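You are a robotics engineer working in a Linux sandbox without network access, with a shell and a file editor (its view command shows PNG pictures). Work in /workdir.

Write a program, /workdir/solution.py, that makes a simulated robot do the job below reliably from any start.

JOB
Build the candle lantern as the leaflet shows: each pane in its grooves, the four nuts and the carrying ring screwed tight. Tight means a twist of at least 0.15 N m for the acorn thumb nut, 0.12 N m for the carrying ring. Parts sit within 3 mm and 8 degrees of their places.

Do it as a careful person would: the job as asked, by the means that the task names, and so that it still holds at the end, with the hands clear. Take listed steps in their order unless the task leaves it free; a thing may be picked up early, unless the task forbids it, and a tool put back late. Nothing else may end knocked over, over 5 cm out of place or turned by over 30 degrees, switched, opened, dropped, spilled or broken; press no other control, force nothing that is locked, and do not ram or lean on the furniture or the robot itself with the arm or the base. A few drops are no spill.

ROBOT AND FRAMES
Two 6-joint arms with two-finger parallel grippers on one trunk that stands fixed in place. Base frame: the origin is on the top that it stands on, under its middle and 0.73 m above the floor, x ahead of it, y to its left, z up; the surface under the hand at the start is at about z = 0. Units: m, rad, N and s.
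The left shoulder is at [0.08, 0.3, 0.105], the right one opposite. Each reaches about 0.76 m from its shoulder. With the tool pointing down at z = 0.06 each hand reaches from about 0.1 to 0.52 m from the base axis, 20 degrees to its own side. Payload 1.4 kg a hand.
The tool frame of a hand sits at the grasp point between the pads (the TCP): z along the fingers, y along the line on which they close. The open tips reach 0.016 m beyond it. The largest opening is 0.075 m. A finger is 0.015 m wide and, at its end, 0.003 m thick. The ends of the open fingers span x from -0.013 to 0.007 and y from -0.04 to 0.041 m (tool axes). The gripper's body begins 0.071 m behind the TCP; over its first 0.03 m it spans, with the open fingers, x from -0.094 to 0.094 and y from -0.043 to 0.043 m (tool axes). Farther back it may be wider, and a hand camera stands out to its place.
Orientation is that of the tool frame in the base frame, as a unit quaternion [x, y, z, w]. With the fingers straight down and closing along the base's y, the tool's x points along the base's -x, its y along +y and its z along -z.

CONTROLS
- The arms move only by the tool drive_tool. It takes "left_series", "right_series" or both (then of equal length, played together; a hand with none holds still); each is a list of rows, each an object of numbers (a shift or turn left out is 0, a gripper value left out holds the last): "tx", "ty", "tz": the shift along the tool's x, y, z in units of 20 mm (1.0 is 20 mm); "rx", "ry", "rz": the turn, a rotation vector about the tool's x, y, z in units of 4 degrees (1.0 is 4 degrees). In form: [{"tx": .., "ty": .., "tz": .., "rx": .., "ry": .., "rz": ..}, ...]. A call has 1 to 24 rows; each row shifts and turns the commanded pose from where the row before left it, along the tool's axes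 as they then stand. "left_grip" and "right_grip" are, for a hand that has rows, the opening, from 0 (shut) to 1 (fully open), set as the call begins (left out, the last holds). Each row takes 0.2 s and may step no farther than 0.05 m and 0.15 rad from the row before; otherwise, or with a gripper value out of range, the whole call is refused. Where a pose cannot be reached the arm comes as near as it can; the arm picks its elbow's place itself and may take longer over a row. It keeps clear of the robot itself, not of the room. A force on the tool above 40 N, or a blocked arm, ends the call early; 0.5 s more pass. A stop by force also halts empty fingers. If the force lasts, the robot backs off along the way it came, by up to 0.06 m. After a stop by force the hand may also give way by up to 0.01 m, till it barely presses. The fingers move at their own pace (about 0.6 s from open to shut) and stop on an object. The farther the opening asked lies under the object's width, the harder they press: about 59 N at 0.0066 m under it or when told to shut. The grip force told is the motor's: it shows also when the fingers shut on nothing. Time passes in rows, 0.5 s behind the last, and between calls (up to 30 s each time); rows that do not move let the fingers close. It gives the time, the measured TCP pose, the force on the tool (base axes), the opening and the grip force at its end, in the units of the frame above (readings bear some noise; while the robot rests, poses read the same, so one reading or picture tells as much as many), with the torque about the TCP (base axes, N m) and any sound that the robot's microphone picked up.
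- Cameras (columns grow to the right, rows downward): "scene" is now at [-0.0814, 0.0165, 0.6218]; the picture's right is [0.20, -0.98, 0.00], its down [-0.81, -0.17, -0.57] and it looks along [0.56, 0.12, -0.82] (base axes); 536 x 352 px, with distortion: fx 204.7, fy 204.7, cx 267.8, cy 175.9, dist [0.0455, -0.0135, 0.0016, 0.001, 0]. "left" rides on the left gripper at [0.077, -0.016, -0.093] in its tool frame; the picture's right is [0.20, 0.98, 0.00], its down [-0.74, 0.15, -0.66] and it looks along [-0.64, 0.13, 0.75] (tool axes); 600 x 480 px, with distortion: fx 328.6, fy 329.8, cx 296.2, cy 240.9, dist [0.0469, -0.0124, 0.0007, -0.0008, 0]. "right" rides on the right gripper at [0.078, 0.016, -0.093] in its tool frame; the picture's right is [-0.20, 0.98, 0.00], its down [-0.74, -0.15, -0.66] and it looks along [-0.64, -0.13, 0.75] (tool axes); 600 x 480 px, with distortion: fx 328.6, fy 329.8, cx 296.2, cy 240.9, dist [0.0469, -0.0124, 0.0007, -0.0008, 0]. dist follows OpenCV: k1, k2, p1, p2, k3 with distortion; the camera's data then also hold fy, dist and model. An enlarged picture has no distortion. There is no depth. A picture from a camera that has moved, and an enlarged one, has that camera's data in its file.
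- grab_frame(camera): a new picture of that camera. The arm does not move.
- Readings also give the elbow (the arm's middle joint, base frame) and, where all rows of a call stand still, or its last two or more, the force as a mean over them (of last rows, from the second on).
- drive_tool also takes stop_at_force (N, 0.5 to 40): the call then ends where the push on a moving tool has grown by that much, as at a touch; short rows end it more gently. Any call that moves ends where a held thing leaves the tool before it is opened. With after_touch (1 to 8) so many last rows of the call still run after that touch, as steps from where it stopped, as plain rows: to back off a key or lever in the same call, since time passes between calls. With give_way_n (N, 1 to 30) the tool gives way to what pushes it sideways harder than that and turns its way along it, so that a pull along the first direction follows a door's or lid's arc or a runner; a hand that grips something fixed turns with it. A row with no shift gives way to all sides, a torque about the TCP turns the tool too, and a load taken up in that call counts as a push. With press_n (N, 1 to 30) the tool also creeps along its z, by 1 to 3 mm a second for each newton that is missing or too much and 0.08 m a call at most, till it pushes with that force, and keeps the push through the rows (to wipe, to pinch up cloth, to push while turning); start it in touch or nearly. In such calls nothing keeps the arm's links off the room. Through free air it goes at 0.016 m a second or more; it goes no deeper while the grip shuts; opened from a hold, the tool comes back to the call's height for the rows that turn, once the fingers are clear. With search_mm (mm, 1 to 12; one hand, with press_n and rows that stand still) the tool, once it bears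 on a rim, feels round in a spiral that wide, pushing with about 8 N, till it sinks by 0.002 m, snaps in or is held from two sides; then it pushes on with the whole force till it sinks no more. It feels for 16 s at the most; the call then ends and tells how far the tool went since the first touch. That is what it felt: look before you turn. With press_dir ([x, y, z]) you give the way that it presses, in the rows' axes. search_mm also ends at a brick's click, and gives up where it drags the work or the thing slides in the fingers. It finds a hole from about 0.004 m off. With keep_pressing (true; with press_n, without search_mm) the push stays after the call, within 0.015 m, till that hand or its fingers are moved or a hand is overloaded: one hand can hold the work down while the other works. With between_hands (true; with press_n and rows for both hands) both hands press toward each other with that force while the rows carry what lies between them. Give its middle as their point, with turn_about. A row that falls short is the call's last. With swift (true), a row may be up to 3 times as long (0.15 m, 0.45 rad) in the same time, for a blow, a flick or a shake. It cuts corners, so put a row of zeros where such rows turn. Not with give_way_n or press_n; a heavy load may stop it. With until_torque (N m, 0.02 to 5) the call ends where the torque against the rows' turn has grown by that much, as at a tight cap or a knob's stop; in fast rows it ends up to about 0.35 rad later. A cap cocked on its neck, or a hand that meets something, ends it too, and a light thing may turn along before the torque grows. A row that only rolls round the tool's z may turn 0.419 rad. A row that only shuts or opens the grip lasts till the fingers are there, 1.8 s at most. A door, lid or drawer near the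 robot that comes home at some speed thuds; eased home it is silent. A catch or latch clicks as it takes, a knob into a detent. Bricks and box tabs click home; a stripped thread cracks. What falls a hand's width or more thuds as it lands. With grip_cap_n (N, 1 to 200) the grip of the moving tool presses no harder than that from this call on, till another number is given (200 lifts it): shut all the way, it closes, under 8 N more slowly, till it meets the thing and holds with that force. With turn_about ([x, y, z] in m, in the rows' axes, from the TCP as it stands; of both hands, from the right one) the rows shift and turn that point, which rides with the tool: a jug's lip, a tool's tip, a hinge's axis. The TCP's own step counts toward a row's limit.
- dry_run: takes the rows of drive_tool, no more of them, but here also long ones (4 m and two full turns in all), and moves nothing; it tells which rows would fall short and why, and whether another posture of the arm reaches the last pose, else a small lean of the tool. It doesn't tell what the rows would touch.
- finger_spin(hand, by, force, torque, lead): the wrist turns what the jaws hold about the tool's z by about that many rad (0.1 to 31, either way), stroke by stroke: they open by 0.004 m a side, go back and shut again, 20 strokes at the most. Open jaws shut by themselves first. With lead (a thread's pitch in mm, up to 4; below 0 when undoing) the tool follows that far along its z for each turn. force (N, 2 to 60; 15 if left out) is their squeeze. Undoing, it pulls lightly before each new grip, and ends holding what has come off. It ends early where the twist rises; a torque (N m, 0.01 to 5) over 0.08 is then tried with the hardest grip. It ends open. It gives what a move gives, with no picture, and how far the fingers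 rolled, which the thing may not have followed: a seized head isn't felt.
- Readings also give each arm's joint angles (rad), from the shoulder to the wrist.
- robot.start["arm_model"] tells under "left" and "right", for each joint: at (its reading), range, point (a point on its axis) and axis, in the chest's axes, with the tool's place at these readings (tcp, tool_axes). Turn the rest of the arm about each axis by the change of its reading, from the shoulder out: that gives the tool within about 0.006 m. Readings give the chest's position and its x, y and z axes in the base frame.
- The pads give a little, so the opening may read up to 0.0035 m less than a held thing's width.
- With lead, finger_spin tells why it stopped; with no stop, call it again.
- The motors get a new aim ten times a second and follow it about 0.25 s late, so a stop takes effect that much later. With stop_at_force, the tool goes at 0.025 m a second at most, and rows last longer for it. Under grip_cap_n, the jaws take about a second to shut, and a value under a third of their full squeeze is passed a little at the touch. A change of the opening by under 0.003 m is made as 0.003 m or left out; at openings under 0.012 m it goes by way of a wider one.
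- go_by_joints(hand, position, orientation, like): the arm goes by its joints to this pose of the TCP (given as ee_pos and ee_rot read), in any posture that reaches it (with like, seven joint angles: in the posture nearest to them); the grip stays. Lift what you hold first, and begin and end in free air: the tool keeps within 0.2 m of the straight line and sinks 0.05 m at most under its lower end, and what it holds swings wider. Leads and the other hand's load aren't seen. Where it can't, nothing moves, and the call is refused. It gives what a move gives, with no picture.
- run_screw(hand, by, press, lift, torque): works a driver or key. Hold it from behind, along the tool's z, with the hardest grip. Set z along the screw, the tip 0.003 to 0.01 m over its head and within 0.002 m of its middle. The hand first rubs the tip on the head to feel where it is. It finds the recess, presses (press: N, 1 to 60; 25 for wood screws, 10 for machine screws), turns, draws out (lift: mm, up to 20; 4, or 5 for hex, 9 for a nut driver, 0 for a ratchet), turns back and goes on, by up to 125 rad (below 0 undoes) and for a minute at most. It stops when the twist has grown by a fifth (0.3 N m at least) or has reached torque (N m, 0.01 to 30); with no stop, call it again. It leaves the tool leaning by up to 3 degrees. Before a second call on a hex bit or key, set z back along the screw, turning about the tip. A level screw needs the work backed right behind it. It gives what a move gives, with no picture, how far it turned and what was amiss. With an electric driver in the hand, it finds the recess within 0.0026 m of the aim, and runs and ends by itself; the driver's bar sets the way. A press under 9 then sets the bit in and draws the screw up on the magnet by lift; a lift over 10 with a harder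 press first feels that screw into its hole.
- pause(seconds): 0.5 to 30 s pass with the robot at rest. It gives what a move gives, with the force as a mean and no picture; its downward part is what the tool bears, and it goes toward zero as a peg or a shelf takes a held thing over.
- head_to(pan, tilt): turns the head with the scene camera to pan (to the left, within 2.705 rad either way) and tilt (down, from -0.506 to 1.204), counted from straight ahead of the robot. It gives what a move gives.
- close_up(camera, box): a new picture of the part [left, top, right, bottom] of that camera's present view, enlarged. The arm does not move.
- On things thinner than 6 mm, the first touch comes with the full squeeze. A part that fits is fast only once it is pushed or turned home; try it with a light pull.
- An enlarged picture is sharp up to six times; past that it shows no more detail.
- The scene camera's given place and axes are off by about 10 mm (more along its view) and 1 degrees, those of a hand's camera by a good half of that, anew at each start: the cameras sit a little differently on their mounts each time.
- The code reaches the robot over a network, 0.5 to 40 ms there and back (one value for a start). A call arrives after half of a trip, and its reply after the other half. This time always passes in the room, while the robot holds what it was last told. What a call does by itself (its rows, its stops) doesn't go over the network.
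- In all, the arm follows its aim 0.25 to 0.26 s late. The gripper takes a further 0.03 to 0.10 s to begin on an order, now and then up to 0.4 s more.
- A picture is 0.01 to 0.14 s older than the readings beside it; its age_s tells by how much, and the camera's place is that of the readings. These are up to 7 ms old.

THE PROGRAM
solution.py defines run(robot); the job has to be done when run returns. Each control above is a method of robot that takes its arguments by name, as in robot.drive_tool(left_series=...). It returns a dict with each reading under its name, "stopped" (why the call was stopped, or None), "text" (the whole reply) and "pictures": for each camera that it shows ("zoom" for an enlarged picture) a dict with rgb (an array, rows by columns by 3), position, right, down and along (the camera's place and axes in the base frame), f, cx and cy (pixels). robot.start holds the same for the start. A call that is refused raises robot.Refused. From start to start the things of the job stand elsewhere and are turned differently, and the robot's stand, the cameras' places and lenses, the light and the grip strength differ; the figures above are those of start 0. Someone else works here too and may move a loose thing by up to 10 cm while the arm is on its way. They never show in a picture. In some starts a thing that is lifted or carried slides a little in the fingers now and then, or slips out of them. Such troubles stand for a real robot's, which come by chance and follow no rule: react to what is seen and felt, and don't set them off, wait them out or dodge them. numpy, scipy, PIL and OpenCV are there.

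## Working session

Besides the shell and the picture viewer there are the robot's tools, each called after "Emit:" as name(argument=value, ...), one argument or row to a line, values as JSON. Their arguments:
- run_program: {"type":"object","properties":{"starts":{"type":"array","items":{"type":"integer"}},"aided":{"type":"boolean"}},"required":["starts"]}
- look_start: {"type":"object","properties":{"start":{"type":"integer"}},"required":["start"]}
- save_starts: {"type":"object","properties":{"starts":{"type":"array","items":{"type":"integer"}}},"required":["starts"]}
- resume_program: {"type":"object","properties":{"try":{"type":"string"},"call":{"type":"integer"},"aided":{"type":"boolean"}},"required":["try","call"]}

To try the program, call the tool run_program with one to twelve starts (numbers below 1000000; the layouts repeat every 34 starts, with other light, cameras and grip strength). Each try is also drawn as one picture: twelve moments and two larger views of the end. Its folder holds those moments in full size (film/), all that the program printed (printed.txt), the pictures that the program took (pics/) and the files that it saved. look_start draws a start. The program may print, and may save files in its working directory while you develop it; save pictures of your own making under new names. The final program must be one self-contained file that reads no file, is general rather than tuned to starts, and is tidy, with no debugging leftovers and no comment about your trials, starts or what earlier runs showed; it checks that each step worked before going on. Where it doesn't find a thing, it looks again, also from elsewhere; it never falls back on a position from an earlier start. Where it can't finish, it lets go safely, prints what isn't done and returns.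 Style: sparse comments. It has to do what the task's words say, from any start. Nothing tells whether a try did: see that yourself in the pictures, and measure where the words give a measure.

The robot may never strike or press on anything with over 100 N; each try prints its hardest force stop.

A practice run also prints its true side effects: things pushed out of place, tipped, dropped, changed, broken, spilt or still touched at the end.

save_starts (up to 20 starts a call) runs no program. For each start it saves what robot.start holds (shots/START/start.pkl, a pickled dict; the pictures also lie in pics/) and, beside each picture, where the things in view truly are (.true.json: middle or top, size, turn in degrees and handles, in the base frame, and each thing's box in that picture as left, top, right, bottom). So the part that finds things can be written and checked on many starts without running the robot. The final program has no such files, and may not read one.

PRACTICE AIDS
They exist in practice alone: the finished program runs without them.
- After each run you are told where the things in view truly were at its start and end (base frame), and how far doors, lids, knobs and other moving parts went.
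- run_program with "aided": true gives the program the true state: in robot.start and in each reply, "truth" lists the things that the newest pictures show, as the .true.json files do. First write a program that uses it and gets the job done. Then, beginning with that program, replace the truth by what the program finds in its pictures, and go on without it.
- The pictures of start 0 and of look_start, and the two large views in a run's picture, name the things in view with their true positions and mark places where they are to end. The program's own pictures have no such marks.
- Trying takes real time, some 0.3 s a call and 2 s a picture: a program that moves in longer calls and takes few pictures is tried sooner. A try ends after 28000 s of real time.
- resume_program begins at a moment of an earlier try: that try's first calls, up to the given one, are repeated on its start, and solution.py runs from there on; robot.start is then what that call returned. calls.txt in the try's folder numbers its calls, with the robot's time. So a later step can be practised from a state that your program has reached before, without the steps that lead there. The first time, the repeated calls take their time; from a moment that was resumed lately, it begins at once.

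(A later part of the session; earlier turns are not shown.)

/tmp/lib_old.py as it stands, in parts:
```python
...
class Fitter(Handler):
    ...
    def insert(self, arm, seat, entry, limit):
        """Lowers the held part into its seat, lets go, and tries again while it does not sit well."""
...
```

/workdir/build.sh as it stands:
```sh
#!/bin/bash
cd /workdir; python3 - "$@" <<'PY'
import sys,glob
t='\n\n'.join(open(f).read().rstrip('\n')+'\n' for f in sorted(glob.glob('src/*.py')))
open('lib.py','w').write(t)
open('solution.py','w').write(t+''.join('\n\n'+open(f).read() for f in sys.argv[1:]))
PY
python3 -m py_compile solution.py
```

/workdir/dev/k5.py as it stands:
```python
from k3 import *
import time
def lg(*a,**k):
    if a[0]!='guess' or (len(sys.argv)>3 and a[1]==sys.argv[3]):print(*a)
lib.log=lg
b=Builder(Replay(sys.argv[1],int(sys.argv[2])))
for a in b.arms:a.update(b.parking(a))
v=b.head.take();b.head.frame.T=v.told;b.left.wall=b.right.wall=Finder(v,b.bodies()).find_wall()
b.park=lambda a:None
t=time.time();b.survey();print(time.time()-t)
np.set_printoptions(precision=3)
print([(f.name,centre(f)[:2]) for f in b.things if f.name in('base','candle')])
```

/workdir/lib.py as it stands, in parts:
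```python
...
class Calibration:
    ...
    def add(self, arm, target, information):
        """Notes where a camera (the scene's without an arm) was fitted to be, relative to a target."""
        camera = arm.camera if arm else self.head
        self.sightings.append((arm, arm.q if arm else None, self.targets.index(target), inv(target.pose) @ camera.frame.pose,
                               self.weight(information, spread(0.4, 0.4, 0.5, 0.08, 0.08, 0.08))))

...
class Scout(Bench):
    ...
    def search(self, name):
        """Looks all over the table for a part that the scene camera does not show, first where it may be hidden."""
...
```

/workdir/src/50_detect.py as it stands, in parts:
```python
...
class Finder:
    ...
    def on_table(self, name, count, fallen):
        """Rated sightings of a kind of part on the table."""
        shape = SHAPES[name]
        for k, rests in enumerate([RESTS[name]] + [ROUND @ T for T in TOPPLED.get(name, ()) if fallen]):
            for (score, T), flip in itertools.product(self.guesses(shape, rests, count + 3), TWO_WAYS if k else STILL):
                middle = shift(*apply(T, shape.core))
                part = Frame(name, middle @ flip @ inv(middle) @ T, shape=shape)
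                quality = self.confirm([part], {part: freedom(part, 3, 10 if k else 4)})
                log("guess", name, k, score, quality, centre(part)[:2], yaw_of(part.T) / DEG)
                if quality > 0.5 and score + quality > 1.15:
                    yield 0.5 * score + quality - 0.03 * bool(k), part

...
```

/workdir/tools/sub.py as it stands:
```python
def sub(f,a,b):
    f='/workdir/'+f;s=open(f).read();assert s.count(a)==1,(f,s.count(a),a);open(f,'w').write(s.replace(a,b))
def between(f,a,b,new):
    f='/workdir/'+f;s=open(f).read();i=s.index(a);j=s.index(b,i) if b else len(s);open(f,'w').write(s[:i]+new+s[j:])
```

View /tmp/a.png

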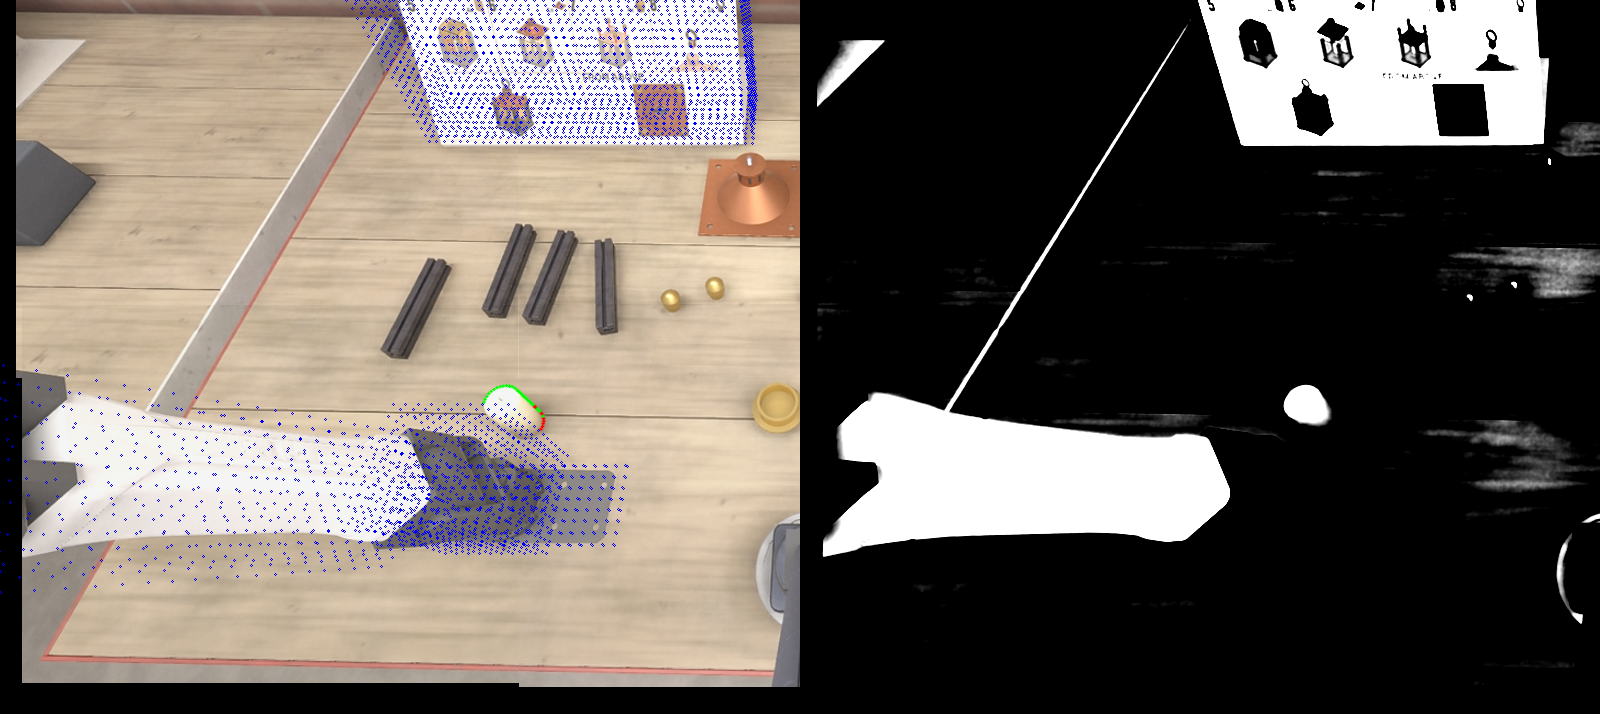

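```bash
cd /workdir && for n in candle nut socket ring; do echo == $n; grep -h "guess $n [12] " runs/04[0-9]_*/log.txt | awk '{for(i=1;i<=NF;i++) if($i=="guess"){s=$(i+3);q=$(i+4); if(q>0.5 && s+q>1.15) print s,q,$(i+5),$(i+6),$(i+7)}}' | sort -u | sort -k2 -n | head -40 | tr '\n' ';'; echo; done; for r in 32 33 72 78 89 92 93 97 98 83; do python3 dev/k5.py 047_start$r 8 candle | grep -v "^[0-9]" | cut -c1-150 & [ $((r%2)) = 1 ] && wait; done; wait
```

```text
== candle

== nut

== socket

== ring

discover [np.float64(0.8753846153846154), np.float64(0.1476407914764079), np.float64(0.17638266068759342)]
guess candle 0 0.8589751422405243 0.7682926829268293 [0.54 0.34] -6.5736719270711035
guess candle 0 0.4938943386077881 0.15853658536585366 [0.14 0.63] 0.0004243362983156993
guess candle 0 0.4600001573562622 0.18072289156626506 [ 0.13 -0.61] 0.014633418089809851
guess candle 0 0.40307313203811646 0.3625 [ 0.1  -0.41] 0.0035216375509574617
survey {'roof': 1, 'pane': 4, 'post': 4, 'socket': 1, 'candle': 1, 'ring': 1, 'nut': 4}
[('base', array([ 0.291, -0.015])), ('candle', array([0.54 , 0.341]))]
discover [np.float64(0.9230769230769231), np.float64(0.167420814479638), np.float64(0.33962264150943394)]
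guess candle 0 0.9836621284484863 0.8875 [0.1 0.1] -3.4466222340701616
guess candle 0 0.3964499831199646 0.375 [0.09 0.41] -0.0004890103005099813
guess candle 0 0.35832393169403076 0.34523809523809523 [0.53 0.18] 0.007536436850021824
guess candle 0 0.35462814569473267 0.2289156626506024 [0.45 0.39] 0.0007774758589684131
survey {'roof': 1, 'pane': 4, 'post': 4, 'socket': 1, 'candle': 1, 'ring': 1, 'nut': 4}
[('base', array([0.35 , 0.032])), ('candle', array([0.104, 0.097]))]
discover [np.float64(0.9085365853658537), np.float64(0.11398176291793313), np.float64(0.9192073170731707)]
guess candle 0 0.9900025962851942 0.8875 [0.25 0.1 ] 9.733501072408176
guess candle 0 0.47632738947868347 0.2073170731707317 [0.08 0.59] -0.053917845993223155
guess candle 0 0.47497907280921936 0.3253012048192771 [ 0.08 -0.58] -0.031860682415260314
guess candle 0 0.3750147819519043 0.4375 [0.07 0.39] 0.004977478684751609
survey {'roof': 1, 'pane': 4, 'post': 4, 'socket': 1, 'candle': 1, 'ring': 1, 'nut': 4}
[('base', array([0.12 , 0.056])), ('candle', array([0.253, 0.101]))]
discover [np.float64(0.8569254185692542), np.float64(0.8554033485540334), np.float64(0.1474164133738602)]
guess candle 0 0.9537001252174377 0.8048780487804879 [0.41 0.09] -6.83668378821264
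guess candle 0 0.5769836008548737 0.25609756097560976 [0.13 0.65] 0.002213958746969602
guess candle 0 0.5079559683799744 0.26506024096385544 [ 0.11 -0.64] -0.01827018679708475
guess candle 0 0.3925725221633911 0.1566265060240964 [0.04 0.6 ] 0.0042086592203277595
survey {'roof': 1, 'pane': 4, 'post': 4, 'socket': 1, 'candle': 1, 'ring': 1, 'nut': 4}
[('base', array([ 0.292, -0.113])), ('candle', array([0.414, 0.094]))]
discover [np.float64(0.9148936170212766), np.float64(0.8708206686930091), np.float64(0.1324200913242009)]
guess candle 0 0.9515708148246631 0.8625 [ 0.3  -0.18] 3.4475572551321516
guess candle 0 0.5400304794311523 0.19047619047619047 [0.12 0.59] 0.001838531696151917
guess candle 0 0.514156848192215 0.2222222222222222 [ 0.16 -0.62] -0.0015934122253242727
guess candle 0 0.4092208743095398 0.3875 [ 0.11 -0.38] -0.01719657674596382
survey {'roof': 1, 'pane': 4, 'post': 4, 'socket': 1, 'candle': 1, 'ring': 1, 'nut': 4}
[('base', array([0.272, 0.006])), ('candle', array([ 0.299, -0.176]))]
discover [np.float64(0.8532526475037822), np.float64(0.1111111111111111), np.float64(0.2909698996655518)]
guess candle 0 0.8694195747375488 0.775 [ 0.15 -0.12] 1.0940564240301898
guess candle 0 0.4826843738555908 0.14457831325301204 [0.1  0.58] 0.0026009676083523716
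guess candle 0 0.44536495208740234 0.475 [ 0.09 -0.39] -0.777397128611356
guess candle 0 0.3999999761581421 0.175 [0.08 0.4 ] -0.0018575023945612695
survey {'roof': 1, 'pane': 4, 'post': 4, 'socket': 1, 'candle': 1, 'ring': 1, 'nut': 4}
[('base', array([ 0.329, -0.124])), ('candle', array([ 0.153, -0.117]))]
discover [np.float64(0.8707692307692307), np.float64(0.1750380517503805), np.float64(0.1613394216133942)]
guess candle 0 0.9959216117858887 0.8875 [ 0.17 -0.06] 3.6796980825093812
guess candle 0 0.4036574959754944 0.3375 [0.12 0.4 ] -0.0013831556710455469
guess candle 0 0.3922382593154907 0.325 [ 0.11 -0.4 ] -0.03279766505731248
guess candle 0 0.3799999952316284 0.2727272727272727 [0.67 0.26] -0.009900891094567706
survey {'roof': 1, 'pane': 4, 'post': 4, 'socket': 1, 'candle': 1, 'ring': 1, 'nut': 4}
[('base', array([ 0.326, -0.009])), ('candle', array([ 0.166, -0.059]))]
discover [np.float64(0.9075500770416025), np.float64(0.1567732115677321), np.float64(0.8578052550231839)]
guess candle 0 0.9429373741149902 0.8767123287671232 [0.38 0.14] 2.4353412308710056
guess candle 0 0.5035336315631866 0.23170731707317074 [0.12 0.65] -0.021775787797842224
guess candle 0 0.4109152555465698 0.175 [0.09 0.41] -0.01261310711334329
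guess candle 0 0.3808474540710449 0.2926829268292683 [ 0.14 -0.67] 2.2158923527999087e-05
survey {'roof': 1, 'pane': 4, 'post': 4, 'socket': 1, 'candle': 1, 'ring': 1, 'nut': 4}
[('base', array([0.248, 0.05 ])), ('candle', array([0.377, 0.142]))]
discover [np.float64(0.9162861491628614), np.float64(0.1491628614916286), np.float64(0.1400304414003044)]
guess candle 0 0.957831859588623 0.7228915662650602 [0.44 0.27] -8.339431357292705
guess candle 0 0.4434528350830078 0.15853658536585366 [0.15 0.61] -0.027061024031833154
guess candle 0 0.4398925304412842 0.2891566265060241 [ 0.12 -0.6 ] -0.007833335175588992
guess candle 0 0.3799999952316284 0.3132530120481928 [ 0.58 -0.06] -7.604741999371591e-05
survey {'roof': 1, 'pane': 4, 'post': 4, 'socket': 1, 'candle': 1, 'ring': 0, 'nut': 4}
[('base', array([ 0.233, -0.004])), ('candle', array([0.439, 0.27 ]))]
discover [np.float64(0.8778625954198473), np.float64(0.13333333333333333), np.float64(0.8858447488584474)]
guess candle 0 0.9102908372879028 0.9125 [ 0.27 -0.17] 0.7470737654171337
guess candle 0 0.5093281269073486 0.23170731707317074 [ 0.16 -0.65] -0.0008768240048898375
guess candle 0 0.42833077907562256 0.14457831325301204 [0.03 0.65] -0.0019008139520414616
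guess candle 0 0.40439116954803467 0.375 [0.08 0.42] -1.815587525181423
survey {'roof': 1, 'pane': 4, 'post': 4, 'socket': 1, 'candle': 1, 'ring': 1, 'nut': 3}
[('base', array([0.163, 0.113])), ('candle', array([ 0.265, -0.169]))]
```

```bash
cd /workdir && grep -h "guess" runs/047_start97/log.txt | sed -n 1,3p; python3 - <<'E'
import glob,re
for n in ('candle','nut','socket','ring'):
    S=set()
    for f in glob.glob('runs/0[34]*/log.txt'):
        for l in open(f):
            m=re.search(r'guess %s ([12]) ([\d.]+) ([\d.]+) (\[.*?\])'%n,l)
            if m and float(m[3])>.5 and float(m[2])+float(m[3])>1.15:S.add((round(float(m[3]),2),round(float(m[2]),2),f[5:16],m[4]))
    print(n,len(S));print(sorted(S)[::max(1,len(S)//30)])
E
```

```text
candle 0
[]
nut 0
[]
socket 0
[]
ring 0
[]
```

```bash
cd /workdir && sed -n 1,40p dev/log.py; grep -h "examined\|search" runs/04*/log.txt | cut -c1-140 | head -40; ls runs/*/V*.pkl | wc -l; cat dev/k4.py
```

```text
import pickle, time, sys
np.set_printoptions(precision=2, suppress=True, linewidth=220)
np.set_printoptions(legacy='1.25')
QUIET = ["settle", "guess", "sight", "mount", "parked", "pano"]; T0 = time.time(); NLOG = [0]; ROBOT = [None]; BAD = [2]
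def say(*a, **k):
    with open("log.txt", "a") as f: print(*a, file=f)
def mmdeg(x): return np.r_[x[:3] * 1000, x[3:] / DEG]
def overlay(fit, view):
    im = (255 * (view.rgb / 255) ** 0.7).astype(np.uint8)
    for t in fit.traces:
        if t.view is view:
            for p, a, f in zip(t.uv, t.agreement(), t.faint): cv2.circle(im, tuple(np.round(p * 4).astype(int)), 3, (0, 255, 255 * int(f)) if a else (255, 0, 255 * int(f)), -1, cv2.LINE_AA, 2)
    return im
def log(*a, fit=None, views=None, keep=True, done=None, dump=None, trouble=None):
    if dump:
        with open(f"V{NLOG[0] + 1:04d}.pkl", "wb") as f: _P(f).dump(dump)
    if trouble is not None and not isinstance(trouble, Trouble):
        import traceback; say(''.join(traceback.format_exception(trouble)))
    if done: checkpoint(done, a[1]); a += (" ".join(f"{n[:2]}{len(done.seated(n))}" for n in STEPS),)
    if a[0] == 'TROUBLE':
        print(*a, ROBOT[0].n); BAD[0] -= 1
        if BAD[0] < 0: say(*a); raise SystemError('too many')
    NLOG[0] += 1
    if a[0] not in QUIET or (fit is not None and keep): say(f"[{NLOG[0]} c{ROBOT[0].n if ROBOT[0] else 0} {time.time() - T0:.0f}s cpu{time.process_time():.0f}]", *[round(float(x), 3) if isinstance(x, (float, np.floating)) else x for x in a], flush=True)
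    if fit is not None and keep:
        views = views or list(dict.fromkeys(t.view for t in fit.traces))
        if views:
            ims = [overlay(fit, v) for v in views]; h = max(i.shape[0] for i in ims)
            cv2.imwrite(f"L{NLOG[0]:04d}_{a[0].replace(' ', '_')}.jpg", np.hstack([np.pad(i, ((0, h - i.shape[0]), (0, 0), (0, 0))) for i in ims])[..., ::-1])
class Spy:
    def __init__(s, robot): s.r = robot; s.n = 0; s.start = robot.start; s.Refused = robot.Refused; s.truth = robot.start.get("truth") or []; s.last = robot.start; ROBOT[0] = s
    def __getattr__(s, k):
        if k.startswith("__"): raise AttributeError(k)
        def call(**kw):
            if s.n > 1900: raise SystemError("too long")
            r = getattr(s.r, k)(**kw); s.n += 1; s.last = r
            if r.get("truth") and r.get("pictures"): s.truth = r["truth"]
            if r.get("stopped") or "reach" in r["text"] or "sound" in r["text"].lower(): say("   !!", s.n, k, r.get("stopped"), [l for l in r["text"].split("\n") if "reach" in l or "sound" in l.lower()], flush=True)
            return r
        return call
[131 c86 225s cpu47] examined socket [0.14 0.17 0.03] 50.473
[220 c145 346s cpu62] examined candle [ 0.29 -0.17  0.02] 90.14
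[271 c157 389s cpu74] examined candle [ 0.29 -0.17  0.02] 90.078
[322 c168 434s cpu86] examined candle [ 0.29 -0.17  0.02] 90.119
[374 c180 489s cpu100] examined candle [ 0.29 -0.17  0.02] 90.075
[426 c191 537s cpu114] examined candle [ 0.29 -0.17  0.02] 90.069
[478 c203 580s cpu127] examined candle [ 0.29 -0.17  0.02] 90.042
[530 c215 629s cpu140] examined candle [ 0.29 -0.17  0.02] 90.108
[133 c89 212s cpu42] examined socket [0.34 0.14 0.03] 50.508
[183 c114 269s cpu53] examined socket [0.35 0.14 0.03] 50.494
[271 c175 395s cpu66] examined candle [0.11 0.17 0.02] 89.948
[314 c187 437s cpu77] examined candle [0.11 0.17 0.02] 90.053
[359 c199 477s cpu88] examined candle [0.11 0.17 0.02] 89.942
[404 c210 517s cpu99] examined candle [0.11 0.17 0.02] 89.92
[449 c221 559s cpu110] examined candle [0.11 0.17 0.02] 90.071
[492 c232 603s cpu122] examined candle [0.11 0.17 0.02] 90.08
[535 c243 652s cpu133] examined candle [0.11 0.17 0.02] 90.053
[130 c88 218s cpu45] examined socket [0.45 0.21 0.03] 50.485
[178 c108 263s cpu56] examined socket [0.45 0.21 0.03] 50.484
[226 c132 322s cpu68] examined socket [0.45 0.21 0.03] 50.406
[274 c152 378s cpu80] examined socket [0.46 0.21 0.03] 50.47
[323 c173 435s cpu91] examined socket [0.46 0.21 0.03] 50.426
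[374 c194 495s cpu104] examined socket [0.46 0.2  0.03] 50.504
[417 c212 557s cpu116] examined socket [0.47 0.22 0.03] 50.475
[482 c241 635s cpu130] examined candle [ 0.27 -0.08  0.02] 90.077
[534 c253 683s cpu145] examined candle [ 0.27 -0.08  0.02] 89.916
[588 c265 725s cpu157] examined candle [ 0.27 -0.08  0.02] 90.041
[643 c277 774s cpu171] examined candle [ 0.27 -0.08  0.02] 89.945
[697 c289 827s cpu185] examined candle [ 0.27 -0.08  0.02] 89.952
[752 c301 878s cpu199] examined candle [ 0.27 -0.08  0.02] 90.05
[811 c313 919s cpu211] examined candle [ 0.27 -0.08  0.02] 90.035
[126 c88 226s cpu46] examined socket [0.21 0.08 0.03] 50.472
[175 c115 291s cpu58] examined socket [0.23 0.07 0.03] 50.51
[219 c139 351s cpu70] examined socket [0.23 0.07 0.03] 50.536
[265 c162 421s cpu82] examined socket [0.23 0.08 0.03] 50.505
[309 c185 501s cpu95] examined socket [0.23 0.08 0.03] 50.539
[352 c209 564s cpu106] examined socket [0.24 0.08 0.03] 50.508
[396 c235 628s cpu118] examined socket [0.24 0.09 0.03] 50.505
[464 c273 728s cpu134] examined candle [0.48 0.13 0.03] 0.058
[126 c92 251s cpu49] examined socket [0.31 0.09 0.03] 0.011
351
exec(open("lib.py").read()); exec(open("dev/log.py").read())
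class R: pass
ROBOT[0]=R()
def log(*a,**k):print(*a)
from PIL import Image
b=restore('047_start99',163);c=b.loose('candle')[0];print(c.T[:3,3],b.left.errors.round(3),b.head.frame.T[:3,3])
ims=[]
for k in(262,280):
    view,bodies,_=load_fit(f'runs/047_start99/V{k:04d}.pkl');f=Finder(view,bodies);print(f.find('candle',1,True),f.shows(np.array([[.142,.302,.032],[.142,.302,.06]])))
    ims.append(np.hstack([np.uint8(view.rgb),np.uint8(255*f.maps[WAX])[...,None].repeat(3,2)]))
Image.fromarray(np.vstack(ims)).save('/tmp/a.png')
for x in(.136,.139,.142,.145):
    c.T=shift(x,.302);print(x,[ch.ease.max().round(2) for ch in b.beginnings(c)])
```

```bash
cd /workdir && python3 - <<'E'
import sys; sys.path.insert(0,'tools')
from sub import *
sub('src/50_detect.py','if quality > 0.5 and score + quality > 1.15:','if quality > (0.6 if k else 0.5) and score + quality > 1.15:')
E
./build.sh; cat tools/fake.sh; TOUR=1 T=150 W=1 CUT=300 tools/fake.sh 15 31 20 25 24 21 29 30 2>&1 | tail -40
```

```text
#!/bin/bash
# fake.sh starts... : kinematic dry runs on two CPUs
cd /workdir; a=();b=();i=0; for s in "$@"; do if ((i%2)); then a+=($s); else b+=($s); fi; i=$((i+1)); done
(timeout 570 python3 dev/fake.py ${a[@]} > /tmp/f1.txt 2>&1 & timeout 570 python3 dev/fake.py ${b[@]} > /tmp/f2.txt 2>&1; wait); cat /tmp/f1.txt /tmp/f2.txt | cut -c1-${CUT:-700}
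31 tour 9 9 site0.00 (drag 114,18) (mv nut 1.0) (mv ring 1.0) (mv candle 0.5) site0.89 soL0.4 caL0.0 (mv candle 1.1) caR1.1 site0.89 poL0.0>0.7 poL0.0>0.7 poL0.3>0.7 poL0.0>0.4 paR0.9 paR0.8 paR0.4 paL0.0>0.6 /6 roL1.1 nuL1.1 s145 nuL1.1 s140 nuR1.1 s140 nuR1.1 s140 riL1.1 s115 sim 1321s cpu 43s
25 tour 9 9 site1.00 soL0.8 caR1.1 site1.00 (mv nut 1.0) poL0.0>1.0 poL0.0>0.7 poL0.1>0.7 poL0.7 paR0.8 paR0.5 paR0.3 /6 paL0.0>0.5 roL1.1 nuL1.1 s145 nuR1.1 s145 nuL1.1 s130 nuR1.1 s135 riR0.6 s109 sim 1215s cpu 42s
21 tour 9 9 site0.00 (drag 55,39) (mv nut 1.0) (mv nut 1.0) (mv ring 0.6) site0.77 soL0.8 caL1.1 site0.77 (mv ring 0.6) poL0.0>1.0 poL0.0>0.7 poL0.3>0.7 poL0.0>0.4 paL0.6 paL0.9 paR0.4 paL0.0>0.8 roR1.1 nuR1.1 s140 nuL1.1 s125 nuR0.9 s140 nuR0.9 s140 riR0.3 <approach.glide.follow f-fence-2> s109 sim
30 tour 9 9 site0.99 soR0.8 caL1.1 site0.99 (mv post 0.9) poL0.4>0.8 poL0.0>0.9 poL0.0>0.9 poL0.0>0.5 paR0.9 paR0.8 paL0.0>0.7 paL0.0>0.7 roL1.1 nuR1.1 s140 nuR1.1 s140 nuL1.1 s140 nuL0.5 s140 riL1.1 s109 sim 1171s cpu 35s
15 tour 9 9 site0.00 (drag 59,5) (mv ring 1.0) site0.82 soR0.7 caR1.1 site0.82 poL0.0>0.7 poL0.0>0.9 poL0.0>0.7 poL0.0>0.8 paR0.7 paR0.4 paL0.0>0.6 paL0.0>0.6 roL1.1 nuR1.1 s144 nuL1.1 s135 nuR0.9 s140 nuR0.9 s139 riR1.1 s109 sim 1303s cpu 54s
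20 tour 9 9 site0.66 soL0.8 caR1.1 site0.66 poL0.7 poL0.0>0.9 poL0.6 poL0.0>0.9 paR0.7 paR0.7 paL0.0>0.6 paL0.0>0.5 roL1.1 nuL1.1 s144 nuL0.9 s145 nuR1.1 s140 nuL0.9 s135 riL1.1 s114 sim 1175s cpu 39s
24 tour 9 9 site1.00 soR0.4 caR1.1 site1.00 (mv ring 0.4) poL0.2>0.9 poL0.2>0.9 poL0.0>0.9 poL0.3>0.7 /6 paR1.1 paR0.6 paL0.0>0.5 /12 paL0.0>0.5 roL1.1 nuR1.1 s140 nuL1.1 s135 nuR1.1 s140 nuR1.0 s130 riL0.2 (mv ring 1.1) riR1.1 s114 sim 1259s cpu 49s
29 tour 9 9 site0.00 (drag 11,8) (mv nut 0.9) site0.80 soL0.8 caL1.1 site0.80 (mv nut 0.9) poL0.0>0.9 poL0.4>0.7 poL0.0>0.5 poL0.0>0.4 paR0.9 paR0.7 paR0.7 paR0.3 roL1.1 nuR1.1 s144 nuL1.1 s144 nuR0.9 s140 nuL0.8 s130 riL1.1 s109 sim 1212s cpu 43s
```

```bash
cd /workdir && ./build.sh dev/log.py dev/r5.py && cat dev/r5.py && mkdir -p bak/048 && cp src/*.py bak/048/ && python3 -c "import solution"
```

```text
@guarded
def run(robot):
    DUMP[0] = False; BAD[0] = 20
    b = Builder(robot)
    try:
        b.prepare()
        log("calibrated", b.misses, b.base.T[:2, 3], yaw_of(b.base.T) / DEG)
        DUMP[0] = True
        b.build()
        print("FINISHED", robot.n)
    except b.troubles as trouble:
        b.give_up(trouble)
```

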